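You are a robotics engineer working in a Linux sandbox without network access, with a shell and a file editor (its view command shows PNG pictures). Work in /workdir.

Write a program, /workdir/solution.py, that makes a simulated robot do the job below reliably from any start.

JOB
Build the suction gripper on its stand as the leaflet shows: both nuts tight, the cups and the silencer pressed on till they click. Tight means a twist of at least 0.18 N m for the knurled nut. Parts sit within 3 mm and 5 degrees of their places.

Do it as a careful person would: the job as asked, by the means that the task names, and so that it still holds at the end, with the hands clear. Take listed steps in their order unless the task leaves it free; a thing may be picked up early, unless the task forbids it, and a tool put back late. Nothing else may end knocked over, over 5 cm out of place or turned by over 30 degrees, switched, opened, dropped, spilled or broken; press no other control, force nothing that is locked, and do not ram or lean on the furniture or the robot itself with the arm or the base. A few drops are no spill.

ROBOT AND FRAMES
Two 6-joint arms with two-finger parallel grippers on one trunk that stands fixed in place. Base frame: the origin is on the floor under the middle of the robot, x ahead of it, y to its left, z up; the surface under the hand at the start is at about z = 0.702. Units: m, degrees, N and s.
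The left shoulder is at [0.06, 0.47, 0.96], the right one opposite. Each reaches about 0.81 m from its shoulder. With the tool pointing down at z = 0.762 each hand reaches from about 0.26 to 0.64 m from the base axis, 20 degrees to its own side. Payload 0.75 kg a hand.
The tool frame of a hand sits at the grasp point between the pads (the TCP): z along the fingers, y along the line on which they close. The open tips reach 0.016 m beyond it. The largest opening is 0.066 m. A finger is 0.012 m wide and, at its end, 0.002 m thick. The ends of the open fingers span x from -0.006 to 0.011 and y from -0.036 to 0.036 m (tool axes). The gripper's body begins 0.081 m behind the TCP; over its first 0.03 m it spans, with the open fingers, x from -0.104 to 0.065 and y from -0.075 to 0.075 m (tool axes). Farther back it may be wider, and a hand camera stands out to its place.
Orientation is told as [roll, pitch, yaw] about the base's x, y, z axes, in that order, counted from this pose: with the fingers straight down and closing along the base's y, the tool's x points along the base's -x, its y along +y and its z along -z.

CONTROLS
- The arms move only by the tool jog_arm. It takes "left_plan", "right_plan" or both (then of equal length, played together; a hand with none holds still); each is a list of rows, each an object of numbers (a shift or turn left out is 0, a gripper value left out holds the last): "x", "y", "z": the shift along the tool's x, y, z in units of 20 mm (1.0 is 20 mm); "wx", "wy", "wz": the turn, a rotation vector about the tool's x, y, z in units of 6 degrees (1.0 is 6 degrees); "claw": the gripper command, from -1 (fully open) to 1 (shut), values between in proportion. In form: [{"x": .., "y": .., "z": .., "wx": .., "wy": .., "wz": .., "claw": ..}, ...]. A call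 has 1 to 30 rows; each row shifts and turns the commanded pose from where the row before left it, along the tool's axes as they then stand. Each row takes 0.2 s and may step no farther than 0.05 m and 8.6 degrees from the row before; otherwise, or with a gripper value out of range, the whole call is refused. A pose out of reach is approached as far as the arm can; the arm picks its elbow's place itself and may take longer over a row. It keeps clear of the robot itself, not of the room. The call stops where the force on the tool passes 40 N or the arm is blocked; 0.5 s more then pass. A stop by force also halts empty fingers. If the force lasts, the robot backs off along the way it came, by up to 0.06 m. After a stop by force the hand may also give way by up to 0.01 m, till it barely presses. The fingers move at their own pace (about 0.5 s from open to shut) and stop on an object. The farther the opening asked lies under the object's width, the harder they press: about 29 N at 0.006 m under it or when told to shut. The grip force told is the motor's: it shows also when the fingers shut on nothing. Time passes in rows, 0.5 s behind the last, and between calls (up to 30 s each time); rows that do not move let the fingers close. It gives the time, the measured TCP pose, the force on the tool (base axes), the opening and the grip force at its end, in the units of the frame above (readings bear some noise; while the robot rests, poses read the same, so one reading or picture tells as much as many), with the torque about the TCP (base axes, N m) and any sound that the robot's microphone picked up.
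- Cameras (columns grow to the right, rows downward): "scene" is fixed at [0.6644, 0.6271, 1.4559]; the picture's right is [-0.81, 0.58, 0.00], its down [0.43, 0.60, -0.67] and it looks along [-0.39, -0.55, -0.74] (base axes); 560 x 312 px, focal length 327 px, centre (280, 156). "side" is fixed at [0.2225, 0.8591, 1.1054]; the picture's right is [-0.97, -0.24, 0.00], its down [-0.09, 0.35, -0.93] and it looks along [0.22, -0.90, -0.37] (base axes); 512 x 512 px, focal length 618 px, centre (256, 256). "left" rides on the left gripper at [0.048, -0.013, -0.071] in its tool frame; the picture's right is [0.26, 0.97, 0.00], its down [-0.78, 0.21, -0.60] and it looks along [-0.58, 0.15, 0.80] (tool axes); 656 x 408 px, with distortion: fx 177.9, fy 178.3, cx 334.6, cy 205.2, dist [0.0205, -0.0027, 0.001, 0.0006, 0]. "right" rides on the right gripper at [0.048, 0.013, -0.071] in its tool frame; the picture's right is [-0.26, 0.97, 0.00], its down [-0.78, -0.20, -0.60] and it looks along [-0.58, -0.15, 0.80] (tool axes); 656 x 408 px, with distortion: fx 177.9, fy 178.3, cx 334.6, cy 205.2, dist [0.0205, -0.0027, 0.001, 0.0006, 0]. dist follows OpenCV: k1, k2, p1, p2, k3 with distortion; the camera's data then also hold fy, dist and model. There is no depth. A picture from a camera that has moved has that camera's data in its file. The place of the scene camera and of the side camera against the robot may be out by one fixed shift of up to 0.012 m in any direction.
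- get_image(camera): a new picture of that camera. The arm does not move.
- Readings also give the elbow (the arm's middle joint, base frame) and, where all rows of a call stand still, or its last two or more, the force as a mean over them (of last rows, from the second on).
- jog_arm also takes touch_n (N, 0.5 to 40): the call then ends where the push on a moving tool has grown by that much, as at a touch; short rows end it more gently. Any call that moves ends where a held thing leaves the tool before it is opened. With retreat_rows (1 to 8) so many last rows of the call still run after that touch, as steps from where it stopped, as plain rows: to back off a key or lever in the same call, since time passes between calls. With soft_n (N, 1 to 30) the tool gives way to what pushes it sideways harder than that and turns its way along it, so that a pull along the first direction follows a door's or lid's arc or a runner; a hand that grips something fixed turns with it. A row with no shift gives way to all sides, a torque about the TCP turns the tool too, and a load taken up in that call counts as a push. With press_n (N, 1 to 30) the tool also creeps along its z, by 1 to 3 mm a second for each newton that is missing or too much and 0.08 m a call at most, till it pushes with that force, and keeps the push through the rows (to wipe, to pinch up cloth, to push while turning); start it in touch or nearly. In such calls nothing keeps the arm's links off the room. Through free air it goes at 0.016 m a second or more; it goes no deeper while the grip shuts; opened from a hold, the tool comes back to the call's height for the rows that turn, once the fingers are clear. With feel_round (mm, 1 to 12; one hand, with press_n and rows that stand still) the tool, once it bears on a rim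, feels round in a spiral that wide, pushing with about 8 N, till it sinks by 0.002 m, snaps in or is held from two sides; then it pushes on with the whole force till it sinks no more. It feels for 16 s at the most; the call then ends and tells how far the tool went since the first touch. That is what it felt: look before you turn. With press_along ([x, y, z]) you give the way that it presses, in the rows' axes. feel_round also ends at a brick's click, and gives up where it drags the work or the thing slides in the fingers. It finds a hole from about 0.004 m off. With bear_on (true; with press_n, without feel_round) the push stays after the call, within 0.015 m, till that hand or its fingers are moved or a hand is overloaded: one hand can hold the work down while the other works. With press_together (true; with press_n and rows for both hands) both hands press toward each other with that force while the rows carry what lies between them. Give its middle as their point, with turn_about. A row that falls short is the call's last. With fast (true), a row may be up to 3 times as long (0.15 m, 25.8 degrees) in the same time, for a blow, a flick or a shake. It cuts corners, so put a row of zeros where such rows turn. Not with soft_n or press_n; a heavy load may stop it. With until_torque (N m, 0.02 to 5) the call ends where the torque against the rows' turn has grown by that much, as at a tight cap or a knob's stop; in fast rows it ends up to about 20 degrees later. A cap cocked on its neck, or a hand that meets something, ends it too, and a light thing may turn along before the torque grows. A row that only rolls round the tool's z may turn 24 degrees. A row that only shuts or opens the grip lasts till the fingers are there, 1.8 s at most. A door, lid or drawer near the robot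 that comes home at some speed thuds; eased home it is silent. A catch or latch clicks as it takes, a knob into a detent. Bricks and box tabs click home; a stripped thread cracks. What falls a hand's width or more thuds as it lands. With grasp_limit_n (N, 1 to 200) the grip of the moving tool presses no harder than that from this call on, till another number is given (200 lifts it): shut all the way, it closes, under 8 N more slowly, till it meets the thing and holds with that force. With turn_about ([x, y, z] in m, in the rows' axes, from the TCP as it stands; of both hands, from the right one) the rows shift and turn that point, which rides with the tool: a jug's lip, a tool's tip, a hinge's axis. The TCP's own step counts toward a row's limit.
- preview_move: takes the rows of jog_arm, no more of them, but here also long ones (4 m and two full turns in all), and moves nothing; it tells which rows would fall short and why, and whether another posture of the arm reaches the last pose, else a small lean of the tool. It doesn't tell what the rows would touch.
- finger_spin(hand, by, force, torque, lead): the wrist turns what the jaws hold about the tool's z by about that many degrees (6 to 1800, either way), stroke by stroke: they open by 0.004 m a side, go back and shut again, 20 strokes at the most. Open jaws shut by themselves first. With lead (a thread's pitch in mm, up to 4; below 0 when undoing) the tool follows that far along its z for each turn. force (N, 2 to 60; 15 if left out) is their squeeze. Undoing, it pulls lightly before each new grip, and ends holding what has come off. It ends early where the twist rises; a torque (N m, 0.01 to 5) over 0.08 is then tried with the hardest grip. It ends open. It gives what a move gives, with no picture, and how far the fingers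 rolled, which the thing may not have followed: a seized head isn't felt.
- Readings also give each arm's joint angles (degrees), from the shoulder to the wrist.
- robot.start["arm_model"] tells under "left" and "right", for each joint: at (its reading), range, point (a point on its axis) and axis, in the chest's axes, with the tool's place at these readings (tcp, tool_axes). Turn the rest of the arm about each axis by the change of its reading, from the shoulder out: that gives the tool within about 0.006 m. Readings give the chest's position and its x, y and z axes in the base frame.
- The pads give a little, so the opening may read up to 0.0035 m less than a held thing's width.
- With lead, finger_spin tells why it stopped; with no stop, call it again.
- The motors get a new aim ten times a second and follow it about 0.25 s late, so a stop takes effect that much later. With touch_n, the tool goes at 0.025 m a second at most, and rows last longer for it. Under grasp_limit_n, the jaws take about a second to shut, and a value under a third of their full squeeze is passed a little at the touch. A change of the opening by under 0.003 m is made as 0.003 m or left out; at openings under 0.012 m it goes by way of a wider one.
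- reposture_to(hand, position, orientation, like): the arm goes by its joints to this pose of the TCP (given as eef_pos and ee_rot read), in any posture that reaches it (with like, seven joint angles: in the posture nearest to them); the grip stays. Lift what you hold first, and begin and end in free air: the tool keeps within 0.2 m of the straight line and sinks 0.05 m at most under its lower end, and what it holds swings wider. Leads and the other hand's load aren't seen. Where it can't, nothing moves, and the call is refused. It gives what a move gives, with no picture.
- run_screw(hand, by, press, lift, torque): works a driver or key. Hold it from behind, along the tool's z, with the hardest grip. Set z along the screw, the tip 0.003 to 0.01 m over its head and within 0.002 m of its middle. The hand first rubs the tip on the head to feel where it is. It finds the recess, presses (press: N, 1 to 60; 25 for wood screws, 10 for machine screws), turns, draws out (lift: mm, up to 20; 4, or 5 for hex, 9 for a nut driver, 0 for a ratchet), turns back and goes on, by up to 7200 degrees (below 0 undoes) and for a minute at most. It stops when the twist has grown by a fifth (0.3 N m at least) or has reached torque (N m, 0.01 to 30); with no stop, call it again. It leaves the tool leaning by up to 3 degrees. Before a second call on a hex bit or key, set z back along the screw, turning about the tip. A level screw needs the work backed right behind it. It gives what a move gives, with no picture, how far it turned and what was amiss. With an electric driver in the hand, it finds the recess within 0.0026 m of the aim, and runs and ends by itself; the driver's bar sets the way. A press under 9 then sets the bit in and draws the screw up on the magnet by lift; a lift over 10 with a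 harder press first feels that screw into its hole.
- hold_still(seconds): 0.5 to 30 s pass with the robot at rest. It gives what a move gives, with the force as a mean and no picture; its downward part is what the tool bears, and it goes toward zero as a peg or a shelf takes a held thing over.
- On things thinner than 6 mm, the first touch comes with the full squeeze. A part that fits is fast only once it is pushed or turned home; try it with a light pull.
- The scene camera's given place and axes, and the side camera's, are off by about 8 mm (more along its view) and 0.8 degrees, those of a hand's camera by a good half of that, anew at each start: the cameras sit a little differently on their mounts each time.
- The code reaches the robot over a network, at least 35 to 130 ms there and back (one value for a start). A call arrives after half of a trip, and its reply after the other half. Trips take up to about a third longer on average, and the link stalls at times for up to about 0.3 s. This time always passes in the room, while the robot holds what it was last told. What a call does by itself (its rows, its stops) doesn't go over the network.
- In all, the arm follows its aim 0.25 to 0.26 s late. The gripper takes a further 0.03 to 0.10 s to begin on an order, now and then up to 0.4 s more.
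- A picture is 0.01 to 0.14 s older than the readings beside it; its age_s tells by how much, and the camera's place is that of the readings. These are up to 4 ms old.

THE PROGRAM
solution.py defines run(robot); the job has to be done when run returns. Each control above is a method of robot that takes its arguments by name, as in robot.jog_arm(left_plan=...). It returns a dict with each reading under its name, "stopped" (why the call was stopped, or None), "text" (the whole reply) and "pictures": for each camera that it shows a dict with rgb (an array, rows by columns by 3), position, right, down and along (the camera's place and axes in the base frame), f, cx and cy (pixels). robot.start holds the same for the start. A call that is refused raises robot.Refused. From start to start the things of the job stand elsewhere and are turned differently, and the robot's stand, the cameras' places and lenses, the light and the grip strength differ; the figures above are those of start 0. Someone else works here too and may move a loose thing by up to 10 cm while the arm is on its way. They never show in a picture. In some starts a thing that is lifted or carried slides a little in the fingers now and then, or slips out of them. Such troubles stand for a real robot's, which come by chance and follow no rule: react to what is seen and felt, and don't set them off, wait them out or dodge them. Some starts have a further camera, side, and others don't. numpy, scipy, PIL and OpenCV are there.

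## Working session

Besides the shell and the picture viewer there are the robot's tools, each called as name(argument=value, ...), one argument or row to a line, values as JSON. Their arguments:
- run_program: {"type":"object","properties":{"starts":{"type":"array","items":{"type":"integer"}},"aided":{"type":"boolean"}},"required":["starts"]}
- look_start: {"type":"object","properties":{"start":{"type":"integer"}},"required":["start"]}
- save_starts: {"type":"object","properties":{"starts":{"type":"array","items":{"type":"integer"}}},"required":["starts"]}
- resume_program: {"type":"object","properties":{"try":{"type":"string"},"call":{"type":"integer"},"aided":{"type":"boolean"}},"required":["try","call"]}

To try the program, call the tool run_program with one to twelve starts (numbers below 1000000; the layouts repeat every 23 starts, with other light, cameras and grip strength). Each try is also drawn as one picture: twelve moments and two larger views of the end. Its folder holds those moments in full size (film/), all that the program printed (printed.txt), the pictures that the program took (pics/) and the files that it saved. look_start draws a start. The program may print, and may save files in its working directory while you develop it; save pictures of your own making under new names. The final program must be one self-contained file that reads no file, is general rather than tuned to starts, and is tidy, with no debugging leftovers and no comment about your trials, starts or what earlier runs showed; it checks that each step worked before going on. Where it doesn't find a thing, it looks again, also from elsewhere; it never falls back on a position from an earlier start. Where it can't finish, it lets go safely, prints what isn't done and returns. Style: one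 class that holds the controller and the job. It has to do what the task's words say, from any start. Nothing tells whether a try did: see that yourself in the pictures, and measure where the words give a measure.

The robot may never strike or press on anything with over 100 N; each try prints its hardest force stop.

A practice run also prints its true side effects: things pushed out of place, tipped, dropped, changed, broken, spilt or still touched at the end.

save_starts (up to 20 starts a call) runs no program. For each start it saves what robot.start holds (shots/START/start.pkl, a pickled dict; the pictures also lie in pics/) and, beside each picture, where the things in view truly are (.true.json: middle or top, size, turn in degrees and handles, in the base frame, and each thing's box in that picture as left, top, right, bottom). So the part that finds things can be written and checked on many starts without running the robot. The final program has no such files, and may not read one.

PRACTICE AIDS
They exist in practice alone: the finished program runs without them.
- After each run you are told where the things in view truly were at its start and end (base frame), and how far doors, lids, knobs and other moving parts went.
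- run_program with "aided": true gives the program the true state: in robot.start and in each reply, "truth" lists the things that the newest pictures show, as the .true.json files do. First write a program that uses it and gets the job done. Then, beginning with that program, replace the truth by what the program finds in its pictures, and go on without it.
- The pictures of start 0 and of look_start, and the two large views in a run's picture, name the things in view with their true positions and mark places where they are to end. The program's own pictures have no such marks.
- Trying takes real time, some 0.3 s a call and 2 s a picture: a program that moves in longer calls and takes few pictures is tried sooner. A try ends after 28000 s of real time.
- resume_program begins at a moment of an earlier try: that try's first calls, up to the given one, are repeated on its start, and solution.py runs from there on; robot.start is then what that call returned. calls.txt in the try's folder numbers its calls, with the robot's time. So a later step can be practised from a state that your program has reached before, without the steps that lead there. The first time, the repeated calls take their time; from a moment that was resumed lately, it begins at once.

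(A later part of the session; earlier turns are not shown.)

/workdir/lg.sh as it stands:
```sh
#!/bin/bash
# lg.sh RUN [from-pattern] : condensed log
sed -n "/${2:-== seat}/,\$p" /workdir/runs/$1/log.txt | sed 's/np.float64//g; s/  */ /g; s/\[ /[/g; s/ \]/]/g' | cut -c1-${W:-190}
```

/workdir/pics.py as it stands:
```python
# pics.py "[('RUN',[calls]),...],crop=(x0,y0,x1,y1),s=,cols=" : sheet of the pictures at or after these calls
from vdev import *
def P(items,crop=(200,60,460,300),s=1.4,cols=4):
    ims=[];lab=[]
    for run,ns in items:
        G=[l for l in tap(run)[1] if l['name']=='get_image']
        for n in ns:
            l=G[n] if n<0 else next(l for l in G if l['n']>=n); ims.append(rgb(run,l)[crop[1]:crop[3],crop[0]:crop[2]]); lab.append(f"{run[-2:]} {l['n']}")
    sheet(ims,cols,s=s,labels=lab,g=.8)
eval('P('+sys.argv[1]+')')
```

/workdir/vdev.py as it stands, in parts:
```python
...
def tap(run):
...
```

```bash
cd /workdir; cat /tmp/plan.txt | cut -c1-420; ./lg.sh 018_start3 | grep -v '^ \(stand\|keeper\|manifold\) [0-9]\|hint' | head -90 | cut -c1-200
```

```text
0 (0.455, 0.07) ok cpu 6 oraR9 _ manL2(10) steL2(11) steL2(20) steL2(23) steL2(8) steL2(11) steL2(18) spaL2(6) spaL7(59) keeR5(40) nutR10 v nutL2(2)w195 nutR3(4)w165 greR3(46) redR2(34) oraR4(40) greR8 _ greL3 _ greL3(46) redR2(29) oraR10 _ oraR4(58) silL11 _ silR4(42)
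1 (0.505, np.float64(0.07)) FAIL 9 keeper too many tries (None) cpu 16 redR8 v greR14 _ manL3(20) steL2(18) steL2(19) steL2(30) steL2(10) steL2(19) steL2(20) spaL2(7) spaL8 v spaR3(21) greR14 _ nutR10 v nutR10 v nutR10 v nutR10 v nutR10 v nutR10 v nutR10 v nutR10 v nutR10 v nutR10 v nutR10 v nutR10 v nutR10 v nutR10 v nutR10 v nutR10 v nutR10 v
2 (0.505, -0.03) ok cpu 7 manL8 v manR3(20) steL2(28) steL3(37) steL5 _ steL5 _ steL5(57) steL2(19) steL6 _ steL6(59) steL7 _ steR6(58) spaL2(21) spaL8 v spaR2(12) keeR5(21) nutR8 v nutL3(20)w150 nutR7(47)w195 greR3(59) redR1(18) oraR3 _ oraR4 _ oraR4 _ oraR3(47) greR11 _ greL3(44) redR2(18) oraR4(59) silL11 _ silR4(42)
3 (0.505, 0.02) ok cpu 5 oraR9 _ manL5(40) steL2(16) steL2(32) steL3(40) steL2(21) steL2(19) steL2(28) spaL2(8) spaL8 v spaR4(30) keeR5(40) nutR10 v nutL3(8)w195 nutR3(10)w150 greR11 _ greR4(50) redR2(30) oraR3(60) greR8 _ greR3(49) redR2(28) oraR4(46) silL10 _ silR5(43)
4 (0.455, 0.07) ok cpu 6 oraL8 v manL2(10) steL2(8) steL2(23) steL2(18) steL2(7) steL2(19) steL2(17) spaL2(1) spaL7 _ spaR5 _ spaR5(58) keeR5(40) nutR8 v nutL2(3)w195 nutR3(6)w165 greR3 _ greR3(45) redR2(32) oraL2(20) greR9 _ greL3(59) redR2(30) oraR10 _ oraL4(45) silL10 _ silR4(44)
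5 (0.555, np.float64(-0.03)) FAIL 0 manifold too many tries (None) cpu 9 oraR9 v oraR10 _ silL10 _ steL6 v steL6 v steL6 v spaL8 v spaL7 v spaL7 v spaL7 v spaL7 v spaL7 v spaL7 v spaL7 v spaL7 v spaL7 v spaL7 v spaL7 v
6 (0.555, np.float64(0.02)) FAIL 0 manifold too many tries (None) cpu 11 redR8 v steL6 v spaL7 v spaL7 v steL6 v steL6 v steL6 v steL6 v silL17 _ steL6 v steL6 v steL6 v steL6 v steL6 v steL6 v steL6 v steL6 v steL6 v
7 (0.555, -0.03) FAIL 0 manifold too many tries (None) cpu 10 steL6 v steL6 v steL6 v spaL8 v spaL8 v spaL8 v spaL8 v spaL8 v spaL8 v spaL8 v spaL8 v spaL8 v spaL8 v spaL8 v spaL8 v spaL8 v spaL8 v spaL8 v
8 (0.505, np.float64(-0.03)) FAIL 3 stem too many tries (there is no place for the part as it is held) cpu 5 manL8 v manR3(19) steL2(28) steL3(41) steL5 !
9 (0.405, 0.07) ok cpu 5 greL8 _ manL2(0) steL2(9) steL2(8) steL2(21) steL2(12) steL2(20) steL2(10) spaL2(12) spaL2(6) oraR13 _ keeR4(30) nutR12 _ nutL6(50)w195 nutR3(0)w195 greL3(59) redR2(28) oraR1(14) greR3(53) redR2(20) oraR4(52) silL10 _ silR5 _ silR4(46)
10 (0.455, np.float64(-0.08)) FAIL 6 stem too many tries (there is no place for the part as it is held) cpu 8 redR5 v oraR8 _ manL7 v manR2(9) steL2(30) steL3(38) steL6 v steR2(10) steL2(21) steL3(28) steL6 !
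11 (0.455, np.float64(-0.08)) ok cpu 5 manL7 v manR2(10) steL2(32) steL3(42) steL6 v steR2(18) steL2(22) steL3(29) steL6(55) spaL2(19) spaL7 v spaR2(9) keeR3(10) nutR4(21)w150 nutR2(10)w195 greR3(52) redR1(11) oraR3 _ oraR3 _ oraR4(57) greR12 _ greR3(44) redR1(19) oraR8 _ oraR3(45) silL10 _ silR4(44)
12 (0.455, 0.02) ok cpu 5 manL4(20) steL2(19) steL2(20) steL2(33) steL2(11) steL2(24) steL2(18) spaL2(13) spaL7 v spaR2(9) keeR4(21) nutR10 v nutL2(2)w195 nutR3(6)w195 greR3(44) redR2(16) oraR3(48) greR3(58) redR9 _ redL3(47) oraR8 _ oraR3(47) silL10 _ silR5(46)
13 (0.455, -0.03) ok cpu 5 manL6(31) steL2(19) steL2(21) steL3(43) steL2(15) steL2(20) steL3(30) spaL2(10) spaL7 v spaR2(11) keeR3(11) nutR8 v nutL3(5)w195 nutR3(12)w195 greR8 _ greR3(45) redR2(20) oraR3(59) greR9 _ greR3(45) redR2(25) oraR3(59) silL10 v silR1(23)
14 (0.505, -0.18) ok cpu 7 redR5 v manL9 v manR2(10) steR3(43) steR4(53) steL6 v steR2(9) steL6 v steR2(13) steL6 v steR2(14) steL6 v steR2(8) spaL8 v spaR3(10) spaL8 v spaR2(12) keeR3(0) nutR3(11)w195 nutR5 _ nutR5 _ nutR5 _ nutR5(58)w195 greR3(55) redR1(6) oraR3(50) greR3 _ greR3(48) redR1(10) oraR5(49) silL10 _ silR5 _ silR4(41)
15 (0.455, 0.07) ok cpu 6 manL2(11) steL2(7) steL2(14) steL2(18) steL2(13) steL2(23) steL2(17) spaL2(2) spaL7 _ spaR5 _ spaR5 _ spaR5 _ spaR5(59) keeR5(40) nutR12 _ nutL5(50)w195 nutR3(9)w165 greR3(45) redL2(13) oraR8 _ oraR4(60) greR8 _ greL3 _ greL3(60) redR2(30) oraR9 _ oraR3(41) silL14 _ silR5(46)
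16 (0.505, np.float64(0.02)) FAIL 15 green too many tries (None) cpu 13 manL4(39) steL2(20) steL2(30) steL3(40) steL2(20) steL2(21) steL2(30) spaL2(7) spaL8 v spaR3(19) keeR5(39) nutR11 v nutL3(10)w195 nutR3(6)w165 greR8 _ greR3(44) redR2(28) oraR9 _ oraR3(44) redR6 v redL6 v redL5 v redL5 v redL5 v redL5 v redL6 v redL5 v redL6 v redL6 v redL6 v redL6 v redL6 v redL6 v redL5 v redL6 v redL6 v redL6 v
17 (0.555, np.float64(0.12)) FAIL 9 keeper too many tries (None) cpu 11 manL8 v manL3(30) steL2(21) steL2(19) steL2(30) steL2(21) steL2(20) steL2(18) spaL2(11) spaL7 _ spaR6(50) oraR6 v redR7 v oraR10 _ oraR11 _ oraR11 _ oraR11 _ oraR11 _ oraR11 _ oraR11 _ oraR11 _ oraR11 _ oraR11 _ oraR11 _ oraR11 _ oraR12 _ oraR11 _ oraR12 _ oraR11 _
18 (0.455, -0.08) ok cpu 5 manL7 v manR2(9) steL2(29) steL3(40) steL6 v steR2(11) steL2(19) steL3(30) steL6(58) spaL2(17) spaL7 v spaR2(11) keeR5(1) nutR4(21)w150 nutR4(52)w195 greR3 _ greR3(46) redR1(19) oraR5 _ oraR3(47) greR8 _ greR3(41) redR2(23) oraR14 _ oraR4(57) silL9 _ silR4(45)
19 (0.455, np.float64(0.07)) ok cpu 5 greR9 _ manL2(10) steL2(10) steL2(17) steL2(16) steL2(11) steL2(20) steL2(20) spaL2(9) spaL7(59) keeR5(40) nutR11 _ nutL5(50)w195 nutR3(8)w165 greL3 _ greL3(57) redL1(20) oraL8 _ oraL4(48) greR5(50) redR2(31) oraR9 _ oraR3(47) silL10 _ silR4(44)
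20 (0.505, np.float64(0.02)) ok cpu 4 manL9 v manL4(40) steL2(21) steL2(33) steL3(42) steL2(20) steL2(20) steL2(29) spaL2(8) spaL8 v spaR3(19) keeR5(39) nutR9 v nutL3(22)w195 nutR3(11)w165 greR3(50) redR2(28) oraR3 _ oraR4(57) greL3 _ greL3(45) redR10 _ redR3(53) oraR4(48) silL10 _ silR5(44)
21 (0.405, 0.02) FAIL 15 green too many tries (None) cpu 17 redR7 _ oraR8 _ manL3(10) steL2(10) steL2(21) steL2(19) steL2(11) steL2(12) steL2(18) spaL2(12) spaL7 v spaR2(8) keeR3(20) nutR8 v nutL2(1)w195 nutR6(14)w195 greR13 _ greR3(43) redR2(46) oraR3(60) redR6 v redR5 v redR5 v redR5 v redR5 v redR5 v redR5 v redR5 v redR5 v redR5 v redR5 v redR5 v redR5 v redR5 v redR5 v redR6 v redR5 v redR6 v
22 (0.555, -0.13) FAIL 10 nut too many tries (None) cpu 20 redR6 v manR10 v manR3(9) steL6 v steR2(30) steL6 v steR2(18) steL6 v steR2(20) steL6 v steR2(30) steL6 v steR2(20) steL6 v steR2(19) spaL6(51) spaL9 v spaR2(15) keeR4(9) redR5 v redR5 v redR5 v redR5 v redR5 v redR5 v redR5 v redR5 v redR6 v redR6 v redR5 v redR5 v redR5 v redR6 v redR6 v redR6 v redR6 v redR5 v
== seat 12 green call 536 t 862 cpu 1
 seek green stage 0 [353.12 -9.8 713.68]
 #538 right [342.38 0.63 777.16]
 #540 right [349.65 -10.52 772.07]
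 #542 right [339.99 -22.79 777.11]
 found green [352.54 -10.78 715.01] axis [-0.45 -0.89 0.06] q 0.67
 #544 right [306.7 129.17 828.59]
 #546 right [312. 117.92 821.18]
 #548 right [328.52 117.38 817.78]
 closer q -0.09 m -29 [308.77 145.68 781.94] tilt 100
 #550 right [464.75 -3.91 814.11]
 SHORT path 3
 #552 right [455.65 2.53 806.55]
 #554 right [426. 5.05 792.47]
 closer q -0.04 m -13 [471.03 -9.18 755.94] tilt 97
 route green [352.54 -10.78 715.01] 4.4 right beta -60 h 17 seat
 #557 right [350.54 -35.24 772.08]
 green 0.97/89 q0.71 [-0. -0.3 0.1 -0.8 0.4 0.2]
 #560 right [351.47 -23.17 751.05]
 green 0.97/87 q0.71 [0.2 0.2 -0.1 0.2 -0.1 0.]
 shut green miss [-0.21 -0.18 0.31 0.14 0.05 -0.04] w 18.3 5.6
 #569 right [350.61 -12.03 774.67]
 green 0.63/39 q0.44 [0.4 -0.4 -0.1 0.3 -0. -0.]
 route green held 7.1 right beta -41 h 17 (array([358.9 , -233.84, 712.31]), array([-0.5 , 0.86, 0.05]))
 #571 right [344.41 -215.03 766.47]
 green 0.69/44 q0.60 [0.1 -0.4 -0.4 -0.4 -0.2 -0.2]
 #573 right [344.72 -217.09 730.77]
 green 0.67/43 q0.58 [-0.2 0.1 0. 0. -0.1 -0.2]
 put green [-2.12 1.16 0.33 0.3 0.54 -0.1]
 #577 right [338.12 -198.66 764.04]
 green 0.98/90 q0.87 [-4.4 -3.7 -0.1 1. 0.7 -0.1]
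 seek green stage 0 [344.9 -221.95 713.77]
 #579 right [344.02 -219.05 776.73]
 #581 right [342.52 -209.26 773.21]
 #583 right [361.46 -227.75 768.34]
 found green [344.24 -222.43 712.75] axis [-0.5 0.87 0.05] q 0.69
 #585 right [356.44 -394.33 855.27]
 #587 right [361.38 -390.53 850.91]
 #589 right [347.74 -374.64 845.07]
 closer q -0.01 m -2 [341.7 -391.42 802.28] tilt 121
 #591 right [356.71 -409.86 850.2]
 #593 right [363.39 -400.53 846.52]
 #595 right [359.74 -428.29 840.13]
 closer q -0.10 m -32 [353.38 -401.94 792.12] tilt 100
 route green [344.24 -222.43 712.75] 3.5 right beta -45 h 17 seat
 #599 right [325.9 -188.4 758.73]
 green 0.99/76 q0.88 [0.8 -0.2 0.9 1.7 1. -0.4]
 #602 right [333.88 -203.54 743.91]
 green 0.99/75 q0.81 [0.2 -0.8 -0.7 -0.8 -0.5 0.2]
 shut green miss [-1.57 0.38 1.14 0.36 0.03 0.04] w 18.6 5.8
 #612 right [342.92 -216.04 775.58]
 green 0.73/38 q0.53 [0.8 -0.2 -0.5 -0.6 -0.2 -1.]
 route green held 1.5 right beta -36 h 19 seat
 #614 right [520.99 52.38 849.19]
 green 0.75/44 q0.56 [-0.4 0.1 0.9 0.2 -0.3 0.1]
 #616 right [511.19 54.72 833.85]
 green 0.74/45 q0.55 [-0.3 -0. 0.7 0.4 0.2 -0.]
 #618 right [512.03 57.61 833.52]
 green BAD 0.61/39 q0.54 [-0.2 -0.2 0.4 -1.3 0.6 -0.]
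 green 0.66/48 q0.58 [-0.9 -2.3 3.5 -6.6 3.1 -0.3]
 hover [-4.85 -4.95 13.63 -6.57 2.86 -0.74]
 RUB green 0 [7.59 -6.32 6.6 -0.83 -0.36 -1.82]
 #622 right [523.23 53. 835.05]
 green 0.90/65 q0.70 [0.3 -0.2 0.4 -0.7 -0.1 0.5]
 pushed [8.05 -7.72 6.04 -1.92 -0.82 -1.2] [-1.9, -2.4, 1.1] []
 press 6 [7.71 -2.61 12.88 0.8 -0.68 -1.4] [4.9, 1.2, 11.5] w 21.4 []
 press 12 [7.56 -3.05 12.61 0.6 -0.66 -1.39] [-2.1, -3.9, 17.2] w 21.4 []
 press 18 [7.62 -2.66 12.45 0.2 -0.58 -1.33] [0.8, 0.6, 22.7] w 21.4 []
 press 24 [5.86 -6.13 5.12 -0.43 -0.07 -1.68] [5.7, 2.7, 24.1] w 20.8 []
Traceback (most recent call last):
 File "solution.py", line 1769, in run
 try: experiment(tap)
 ~~~~~~~~~~^^^^^
 File "solution.py", line 1804, in experiment
 try: steps(b,k,k+1)
 ~~~~~^^^^^^^^^
 File "solution.py", line 1790, in steps
 stamp(b, 'seat %d %s' % (k, seat.kind)); save(b, 'ck%d_%d.pkl' % (k, b.robot.n)); b.fill(seat)
 ~~~~~~^^^^^^
 File "solution.py", line 1730, in fill
 self.advance(seat)
 ~~~~~~~~~~~~^^^^^^
 File "solution.py", line 1708, in advance
 if self.carry(self.current, seat):
 ~~~~~~~~~~^^^^^^^^^^^^^^^^^^^^
 File "solution.py", line 1500, in carry
 self.mount(leg.arm, seat)
 ~~~~~~~~~~^^^^^^^^^^^^^^^
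 File "solution.py", line 1584, in mount
 self.press(arm, self.over(arm, seat, 0), self.where(arm.held)[:3, 3])
```

```bash
cd /workdir; python3 - <<'E'
from vdev import *
st,L=tap('018_start3'); G=[l for l in L if l['name']=='get_image']; print(len(G), len(glob.glob('runs/018_start3/pics/*.png')), [l['n'] for l in G][-6:])
E
python3 pics.py "[('018_start3',[569,612,614,616,618,622])],crop=(240,90,420,270),s=2.4,cols=3"
```

```text
31 32 [602, 612, 614, 616, 618, 622]
```

View /workdir/v/a.png

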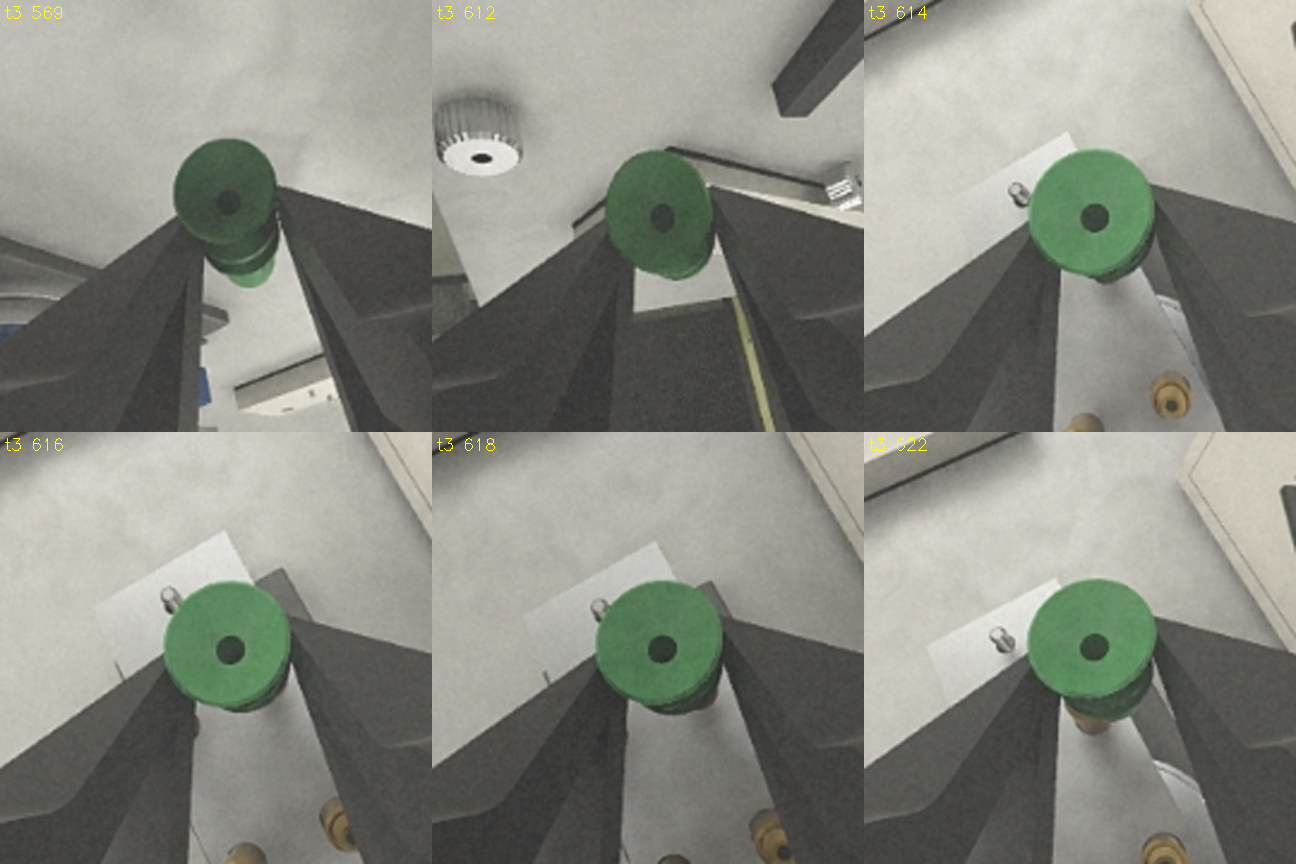

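```bash
cd /workdir; python3 - <<'E'
from vdev import *
st,L=tap('018_start3')
for l in L:
    r=l['r']
    if l['name']=='jog_arm' and (l['n']>606 or 564<l['n']<577): print(l['n'],len(l['kw'].get('right_plan',[])),{k:v for k,v in l['kw'].items() if 'plan' not in k}, r.get('right_grip_width'), r.get('right_grip_force'), r['right_eef_pos'])
for run in ('017_start3','017_start14'):
  st,L=tap(run); print([(l['n'],l['r'].get('right_grip_width'),l['r'].get('right_grip_force')) for l in L[110:140] if l['name']=='jog_arm'])
E
```

```text
565 1 {'grasp_limit_n': 6.0} 0.0201 3.5 [0.3618, -0.0148, 0.731]
566 2 {} 0.0183 5.6 [0.3618, -0.015, 0.7311]
567 5 {} 0.0183 5.8 [0.3621, -0.0132, 0.7543]
568 3 {} 0.0183 5.9 [0.361, -0.0128, 0.7785]
570 22 {} 0.0183 5.9 [0.3424, -0.2152, 0.7641]
572 3 {} 0.0183 5.6 [0.3422, -0.2189, 0.7283]
574 3 {} 0.0186 6.7 [0.3453, -0.2186, 0.7236]
575 1 {} 0.0397 0.0 [0.3462, -0.2187, 0.7217]
576 4 {} 0.0397 0.1 [0.3355, -0.2, 0.7611]
607 1 {} 0.0397 0.0 [0.3362, -0.2227, 0.7197]
608 1 {'grasp_limit_n': 6.0} 0.0198 9.4 [0.3367, -0.2217, 0.7206]
609 2 {} 0.0186 5.8 [0.3368, -0.2215, 0.7208]
610 5 {} 0.0186 5.5 [0.3373, -0.2214, 0.7448]
611 3 {} 0.0186 5.9 [0.3385, -0.2206, 0.7704]
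613 30 {} 0.0214 8.5 [0.5327, 0.0481, 0.8578]
615 3 {} 0.0223 7.8 [0.5224, 0.0507, 0.8428]
617 2 {} 0.0223 7.5 [0.5235, 0.0526, 0.8428]
619 30 {} 0.022 7.8 [0.5366, 0.0477, 0.8452]
620 1 {} 0.022 7.5 [0.5366, 0.0477, 0.8452]
621 2 {} 0.022 7.7 [0.5373, 0.0469, 0.8444]
623 1 {'grasp_limit_n': 200} 0.0214 28.4 [0.5375, 0.0468, 0.8444]
624 8 {} 0.0214 28.9 [0.5378, 0.0506, 0.8403]
625 9 {} 0.0214 28.8 [0.5376, 0.0502, 0.84]
626 10 {} 0.0214 29.0 [0.5375, 0.0507, 0.8398]
627 11 {} 0.0208 26.9 [0.5358, 0.0473, 0.8323]
[(111, 0.0291, 0.1), (113, 0.0291, 0.1), (114, 0.0288, 0.1), (115, 0.0161, 5.9), (116, 0.0161, 5.5), (117, 0.0161, 5.1), (118, 0.0161, 5.5), (120, 0.0161, 5.3), (122, 0.0161, 5.7), (123, 0.0161, 5.7), (124, 0.0372, 0.0), (125, 0.0372, 0.0), (126, 0.0372, 0.0), (127, 0.0372, 0.1), (128, 0.0372, 0.0), (130, 0.0372, 0.1), (132, 0.0372, 0.1), (133, 0.0372, 0.0), (134, 0.0372, 0.0), (135, 0.0372, 0.1), (136, 0.0372, 0.0), (137, 0.0372, 0.0), (139, 0.0372, 0.1), (140, 0.0372, 0.0)]
[(112, 0.066, 0.0), (114, 0.066, 0.1), (116, 0.066, 0.1), (118, 0.046, 0.1), (119, 0.046, 0.0), (120, 0.046, 0.0), (122, 0.046, 0.0), (124, 0.046, 0.1), (125, 0.046, 0.1), (126, 0.046, 0.0), (127, 0.0234, 5.2), (128, 0.0233, 5.4), (129, 0.0233, 5.2), (130, 0.0233, 4.7), (132, 0.0233, 4.7), (134, 0.0233, 5.0), (135, 0.0233, 5.2), (136, 0.0463, 0.0), (137, 0.0463, 0.0), (138, 0.0423, 0.0), (139, 0.0423, 0.0)]
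```

```bash
cd /workdir; ls; wc -l src/*.py
```

```text
base.py
calib.py
dev.py
devrun.py
e1.py
e10.py
e11.py
e12.py
e13.py
e2.py
e3.py
e4.py
e5.py
e6.py
e7.py
e8.py
e9.py
ed.py
fake.py
fing.pkl
ident.py
lg.sh
loc.pkl
mk.sh
pics
pics.py
plan.py
rerun.py
runs
shots
show.py
solution.py
src
stands.pkl
start0
stock.py
t1.py
t10.py
t11.py
t12.py
t13.py
t14.py
t15.py
t16.py
t17.py
t18.py
t19.py
t2.py
t20.py
t21.py
t22.py
t23.py
t24.py
t25.py
t26.py
t3.py
t4.py
t5.py
t6.py
t7.py
t8.py
t9.py
up.py
v
vdev.py
x_common.py
   99 src/a_geom.py
  132 src/b_shapes.py
   80 src/c_models.py
  191 src/d_vision.py
  130 src/d_zfind.py
   66 src/e_arm.py
  120 src/e_zroom.py
  253 src/f_control.py
   46 src/g_move.py
  206 src/h_find.py
   94 src/i_plan.py
   86 src/j_handle.py
  165 src/k_mount.py
   77 src/l_job.py
 1745 total
```

```bash
cd /workdir; cat src/a_geom.py src/b_shapes.py src/c_models.py
```

```text
"""Build the suction gripper on its stand, as the leaflet shows."""
from itertools import product
from types import SimpleNamespace as Record

import cv2
import numpy as np

cv2.setNumThreads(1)
MM = 0.001
DEG = np.pi / 180
TABLE = 0.702
UP = np.array([0.0, 0.0, 1.0])


# ---------------------------------------------------------------- rigid motions

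def unit(v):
    return v / np.maximum(np.linalg.norm(v, axis=-1, keepdims=True), 1e-12)


def norm(v):
    return np.linalg.norm(v, axis=-1)


def wrap(angle):
    return (angle + np.pi) % (2 * np.pi) - np.pi


def spin(axis, angle):
    """Rotation(s) about coordinate axis 0, 1 or 2."""
    angle = np.asarray(angle, float)
    i, j = (axis + 1) % 3, (axis + 2) % 3
    R = np.zeros(angle.shape + (3, 3))
    R[..., axis, axis] = 1
    R[..., i, i] = R[..., j, j] = np.cos(angle)
    R[..., j, i] = np.sin(angle)
    R[..., i, j] = -R[..., j, i]
    return R


def rotation(vector):
    return cv2.Rodrigues(np.array(vector, float))[0]


def rotvec(R):
    w = np.array([R[2, 1] - R[1, 2], R[0, 2] - R[2, 0], R[1, 0] - R[0, 1]]) / 2
    if np.trace(R) > 2.99:
        return w * (1 + w @ w / 6)
    return cv2.Rodrigues(np.array(R))[0].ravel()


def frame(R=None, p=(0, 0, 0)):
    R, p = np.eye(3) if R is None else R, np.asarray(p, float)
    T = np.zeros(np.broadcast_shapes(R.shape[:-2], p.shape[:-1]) + (4, 4))
    T[..., :3, :3], T[..., :3, 3], T[..., 3, 3] = R, p, 1
    return T


def inverse(T):
    R = np.swapaxes(T[..., :3, :3], -1, -2)
    return frame(R, -(R @ T[..., :3, 3:])[..., 0])


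def apply(T, points):
    return np.asarray(points, float) @ np.swapaxes(T[..., :3, :3], -1, -2) + (
        T[..., None, :3, 3] if T.ndim > 2 else T[:3, 3])


def shifted(T, offset):
    return frame(T[..., :3, :3], T[..., :3, 3] + offset)


def twist(step, centre):
    """The motion that shifts by step[:3] and turns by step[3:] about a point."""
    R = rotation(step[3:])
    return frame(R, centre + step[:3] - R @ centre)


def difference(A, B):
    """The shift and turn, in outer axes, that lead from pose B to pose A."""
    return np.r_[A[:3, 3] - B[:3, 3], rotvec(A[:3, :3] @ B[:3, :3].T)]


def align(a, b):
    """The least rotation that takes direction a to direction b."""
    axis = np.cross(a, b)
    if norm(axis) < 1e-9:
        axis = np.cross(a, [0.6, 0.8, 0.0]) * 1e-9
    return rotation(unit(axis) * np.arctan2(norm(np.cross(a, b)), a @ b))


def spread(shift, turn):
    """A pose covariance from deviations in mm and degrees."""
    return np.diag(np.r_[np.ones(3) * shift * MM, np.ones(3) * turn * DEG] ** 2)


def flat(across, height, yaw):
    """The same for a thing that lies level."""
    return spread(np.r_[np.ones(2) * across, height], np.array([0.1, 0.1, yaw]))


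# ---------------------------------------------------------------- shapes (mm)

# How an outline shows: the weights of red, green and blue, whether the inside is higher (1),
# lower (-1) or either (0), and the least step that counts, with white at 1.
PAINTS = {
    'blue': ((-1, 0, 1), 1, 0.035), 'brass': ((0.6, 0, -1), 1, 0.035), 'green': ((-1, 1, 0), 1, 0.025),
    'red': ((1, -1, 0), 1, 0.035), 'dark': ((0.3, 0.4, 0.3), -1, 0.03), 'hole': ((0.3, 0.4, 0.3), -1, 0.025),
    'metal': ((0.3, 0.4, 0.3), 0, 0.02), 'crease': ((0.3, 0.4, 0.3), 0, 0.015), 'none': ((0, 0, 0), 0, 1.0)}
PAINT = {name: i for i, name in enumerate(PAINTS)}
CHANNEL, POLARITY, CONTRAST = (np.array(column, np.float32) for column in zip(*PAINTS.values()))


def block(corners, paint, creases=False, step=5.0):
    """A six-faced solid; corner 4i + 2j + k is the low (0) or high (1) one along x, y and z."""
    V = np.array(corners, float) * MM
    planes, rims = {}, []
    for bit in (4, 2, 1):
        for high in (0, bit):
            a, b, c, d = V[[i for i in range(8) if i & bit == high]]
            middle = (a + b + c + d) / 4
            n = unit(np.cross(d - a, c - b))
            n = n * np.sign(n @ (middle - V.mean(0)))
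            planes[bit, high] = np.r_[n, n @ middle]
    for bit in (4, 2, 1):
        for i in (i for i in range(8) if not i & bit):
            edge = V[i | bit] - V[i]
            count = max(1, int(norm(edge) / (step * MM)))
            sides = [planes[other, i & other][:3] for other in (4, 2, 1) if other != bit]
            rims += [np.r_[V[i] + edge * (k + 0.5) / count, unit(edge), *sides, PAINT[paint], creases]
                     for k in range(count)]
    return Record(planes=np.array(list(planes.values())), corners=V, rims=rims, paint=PAINT[paint])


def box(x, y, z, paint, creases=False, step=5.0):
    return block([(a, b, c) for a in x for b in y for c in z], paint, creases, step)


def lathe(profile, paint, x=0.0, y=0.0, creases=(), step=1.2):
    """A solid of revolution about z from (height, radius) pairs; creases lists rims that show."""
    P = np.array([(profile[0][0], 0), *profile, (profile[-1][0], 0)], float) * MM
    along = unit(np.diff(P, axis=0))
    centre, rims, flanks = np.array([x, y, 0.0]) * MM, [], []
    for i in range(1, len(P) - 1):
        (dz0, dr0), (dz1, dr1), (z, r) = along[i - 1], along[i], P[i]
        if dr0 * dz1 - dz0 * dr1 > 0.1:
            count = int(np.clip(2 * np.pi * r / (step * MM), 12, 48))
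            for angle in np.arange(count) * 2 * np.pi / count:
                out = np.array([np.cos(angle), np.sin(angle), 0])
                rims.append(np.r_[centre + out * r + UP * z, np.cross(UP, out), out * dz0 - UP * dr0,
                                  out * dz1 - UP * dr1, PAINT[paint], i - 1 in creases])
        if dz1 > 0.1:
            count = int(round(norm(P[i + 1] - P[i]) / (step * MM)))
            flanks += [np.r_[P[i] + (P[i + 1] - P[i]) * (k + 0.5) / count, dz1, dr1, centre[:2], PAINT[paint]]
                       for k in range(count)]
    cones = [np.r_[a[0], b[0], a[1], b[1], centre[:2], PAINT[paint]]
             for a, b in zip(P, P[1:]) if b[0] > a[0]]
    return Record(cones=cones, rims=rims, flanks=flanks)


def hole(x, y, z, diameter, facing=1):
    """A dark opening in a face that looks up (1) or down (-1)."""
    count = int(np.clip(diameter * 1.6, 10, 20))
    turn = np.arange(count) * 2 * np.pi / count
    outs = np.stack([np.cos(turn), np.sin(turn), 0 * turn], 1)
    return Record(holes=[np.r_[(np.array([x, y, z]) + out * diameter / 2) * MM, np.cross(UP, out), out, UP * facing]
                         for out in outs])


def shape(*pieces):
    """Joins pieces into the arrays that outlines, sight lines and clearances are worked out from."""
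    def gather(name, width):
        return np.array([row for piece in pieces for row in getattr(piece, name, [])]).reshape(-1, width)
    blocks = [piece for piece in pieces if hasattr(piece, 'planes')]
    s = Record(rims=gather('rims', 14), flanks=gather('flanks', 7), holes=gather('holes', 12),
               cones=gather('cones', 7), blocks=blocks)
    s.points = np.vstack([s.rims[:, :3], *[b.corners for b in blocks]])
    s.centre = (s.points.min(0) + s.points.max(0)) / 2
    s.radius = norm(s.points - s.centre).max() + 2 * MM
    return s


def outline(s, eye):
    """The edge samples of a shape that face an eye: places, tangents, outward ways and paints."""
    r = s.rims
    sight = unit(eye - r[:, :3])
    first, second = (sight * r[:, 6:9]).sum(1), (sight * r[:, 9:12]).sum(1)
    most, least, creased = np.maximum(first, second), np.minimum(first, second), r[:, 13] > 0
    top = np.where(first > second, r[:, 8], r[:, 11]) > 0.9
    edge = (least < -0.02) & (most > np.where(creased & ~top, 0.3, 0))
    crease = creased & (least > 0.02)
    back = np.where((first < second)[:, None], r[:, 6:9], r[:, 9:12])
    out = np.cross(r[:, 3:6], sight)
    out *= np.sign((out * (back + r[:, 6:9] + r[:, 9:12])).sum(1))[:, None]
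    parts = [np.c_[r[:, :6], out, np.where(crease, PAINT['crease'], r[:, 12])][edge | crease]]
    h = s.holes
    parts.append(np.c_[h[:, :9], np.full(len(h), PAINT['hole'])][(unit(eye - h[:, :3]) * h[:, 9:]).sum(1) > 0.25])
    if len(s.flanks):
        z, radius, dz, dr, x, y, paint = s.flanks.T
        cosine = (dz * radius + dr * (eye[2] - z)) / (dz * np.maximum(np.hypot(eye[0] - x, eye[1] - y), 1e-6))
        for side in (1, -1):
            angle = np.arctan2(eye[1] - y, eye[0] - x) + side * np.arccos(np.clip(cosine, -1, 1))
            c, n = np.cos(angle), np.sin(angle)
            parts.append(np.c_[x + radius * c, y + radius * n, z, dr * c, dr * n, dz,
                               dz * c, dz * n, -dr, paint][np.abs(cosine) < 0.97])
    return np.vstack(parts)


def crossings(s, eye, ways, reach):
    """For each solid of a shape: its paint, and whether each sight line meets it within its reach."""
    paints, hits = [], []
    for b in s.blocks:
        slope = ways @ b.planes[:, :3].T
        t = (b.planes[:, 3] - b.planes[:, :3] @ eye) / np.where(np.abs(slope) < 1e-9, 1e-9, slope)
        enter = np.where(slope < 0, t, 0).max(1)
        paints.append([b.paint])
        hits.append((enter < np.minimum(np.where(slope < 0, 9.0, t).min(1), reach))[:, None])
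    if len(s.cones):
        z0, z1, r0, r1, x, y, paint = s.cones.T
        dx, dy, dz = ways.T[:, :, None]
        dz = np.where(np.abs(dz) < 1e-9, 1e-9, dz)
        ta, tb = (z0 - eye[2]) / dz, (z1 - eye[2]) / dz
        near, far = np.maximum(np.minimum(ta, tb), 0), np.minimum(np.maximum(ta, tb), reach[:, None])
        k = (r1 - r0) / (z1 - z0)
        ex, ey, er = eye[0] - x, eye[1] - y, r0 + k * (eye[2] - z0)
        a, b, c = dx * dx + dy * dy - (k * dz) ** 2, ex * dx + ey * dy - er * k * dz, ex * ex + ey * ey - er * er
        middle = np.clip(-b / np.where(np.abs(a) < 1e-12, 1e-12, a), near, far)
        least = np.minimum.reduce([(a * t + 2 * b) * t + c for t in (near, far, middle)])
        paints.append(paint)
        hits.append((near < far) & (least < 0))
    return np.concatenate(paints), np.hstack(hits)


STEM_SEATS = [(x, y) for y in (17, -17) for x in (-50, 0, 50)]
STUDS = (-90, 90)
PORT = 128
CUPS = {'green': (-50, 12, 'green'), 'red': (0, 15, 'red'), 'orange': (50, 10.5, 'brass')}
CUP_GRIP, SQUASH = 6.0, 0.94
LYING_TILTS = {'stem': 95.5, 'silencer': 91, 'green': 87, 'red': 87, 'orange': 87, 'nut': 90, 'spacer': 90}
MOST_TRIES = 18
PITCH = 1 * MM
RINGS = ('nut', 'spacer')
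PLATES = ('manifold', 'keeper')
FIXTURES = ('stand', 'leaflet', 'rack', 'board', 'feet')
HUES = {'red': 1, 'orange': 24.5, 'stem': 38, 'silencer': 51.5, 'green': 131}

# The leaflet's steps: a kind of part, its place on the manifold (the manifold's own is on the stand),
# and how far above that place it first meets its mate.
STEPS = [('manifold', (0, 0, 30), 16.5),
         *[('stem', (x, y, 4), 18) for x, y in STEM_SEATS],
         *[('spacer', (x, 0, 22), 31.5) for x in STUDS],
         ('keeper', (0, 0, 36), 31.3),
         *[('nut', (x, 0, 44), 9.5) for x in STUDS],
         *[(kind, (x, y, 67.3), 10.7) for y in (17, -17) for kind, (x, _, _) in CUPS.items()],
         ('silencer', (PORT, 0, 8), 14)]


def cup(lip, paint):
    profile = [(0, 7.8), (10.6, 8), (14.6, lip - 1), (18.6, lip - 3.8), (22.2, lip - 1), (26.5, lip - 3.8), (32, lip)]
    return shape(lathe(profile, paint), hole(0, 0, 0, 8.3, -1))


def make_shapes():
    stem = [(0, 4.9), (1.5, 6), (18, 6), (18, 9), (32, 9), (32, 6), (63.3, 6), (63.3, 4), (72, 4), (74, 2.7)]
    return {
        **{kind: cup(lip, paint) for kind, (_, lip, paint) in CUPS.items()},
        'stem': shape(lathe(stem, 'brass', creases=(4,), step=1.5), hole(0, 0, 74, 3.5)),
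        'spacer': shape(lathe([(0, 9), (14, 9)], 'dark'), hole(0, 0, 14, 6.6), hole(0, 0, 0, 6.6, -1)),
        'nut': shape(lathe([(0, 11.7), (1, 12.8), (13, 12.8), (14, 11.7)], 'metal', creases=(0, 3), step=2),
                     *[hole(0, 0, 14, 6.2), hole(0, 0, 0, 6.2, -1)] * 3),
        'silencer': shape(lathe([(0, 3.9), (1.5, 4.9), (14, 4.9), (14, 8.4), (18, 8.4)], 'dark'),
                          lathe([(18, 8.1), (45.5, 8.1), (47, 7.5)], 'brass')),
        'manifold': shape(box((-104.8, 144.8), (-27.8, 27.8), (0.5, 22), 'blue', True),
                          *[lathe([(22, 3), (53.5, 3)], 'none', x) for x in STUDS],
                          *[hole(x, y, 22, 12.15) for x, y in STEM_SEATS],
                          hole(25, 0, 22, 10), hole(-25, 0, 22, 8.15), hole(PORT, 0, 22, 9.8)),
        'keeper': shape(box((-105, 105), (-28, 28), (0, 8), 'metal', True),
                        *[hole(x, y, 8, 13) for x, y in STEM_SEATS], *[hole(x, 0, 8, 7) for x in STUDS]),
        'stand': shape(box((-110, 150), (-50, 50), (0, 10), 'dark', True),
                       *[box((x - 12, x + 12), (-22, 22), (10, 30), 'metal', True, 4) for x in (-90, 125)],
                       *[box((x - 10, x + 10), (-12, 12), (0, 4), 'dark', step=4) for x in (-120, 160)],
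                       lathe([(10, 45), (20, 45), (20, 41.5), (30, 41.5)], 'metal', creases=(1, 3), step=4),
                       lathe([(30, 5), (46, 5)], 'metal', 25, creases=(1,)),
                       lathe([(30, 4), (46, 4)], 'metal', -25, creases=(1,))),
        'leaflet': shape(block([(x, y + 0.49 * up, 0.87 * up) for x in (-210, 210) for y in (0, 3) for up in (4, 301)],
                               'metal', step=8)),
        'feet': shape(*[box((x - 7, x + 7), (-29, 29), (0, 14), 'dark') for x in (-69, 69)]),
        'rack': shape(box((-122, 122), (-44, 44), (0, 24), 'metal', True)),
        'board': shape(box((-122, 122), (-44, 44), (0, 16), 'metal', True),
                       *[lathe([(16, 3), (22, 3)], 'none', x, y) for x in range(-100, 101, 50) for y in (-24, 24)]),
        'robot': shape(box((0, 190), (-700, 700), (600, 860), 'none', step=200),
                       box((0, 161), (-700, 700), (600, 930), 'none', step=200)),
    }


SHAPES = make_shapes()


def finger(side):
    """One finger with its knuckle, in tool axes, with the edge of its tip on the plane y = 0."""
    corners = [(-25.3, 6.7, -50), (-1.2, 0, 16), (-23.3, 30.9, -50), (-1.2, 1.9, 16),
               (21.7, 6.7, -50), (8.6, 0, 16), (21.7, 30.9, -50), (8.6, 1.9, 16)]
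    return shape(block(np.array(corners) * [1, side, 1], 'dark', step=1.5),
                 box((-27, 33), (3 * side, 34 * side), (-85, -48), 'none'))


FINGERS = {side: finger(side) for side in (1, -1)}


def fingers(opening):
    return [(FINGERS[side], frame(None, (0, side * opening / 2, 0))) for side in (1, -1)]
```

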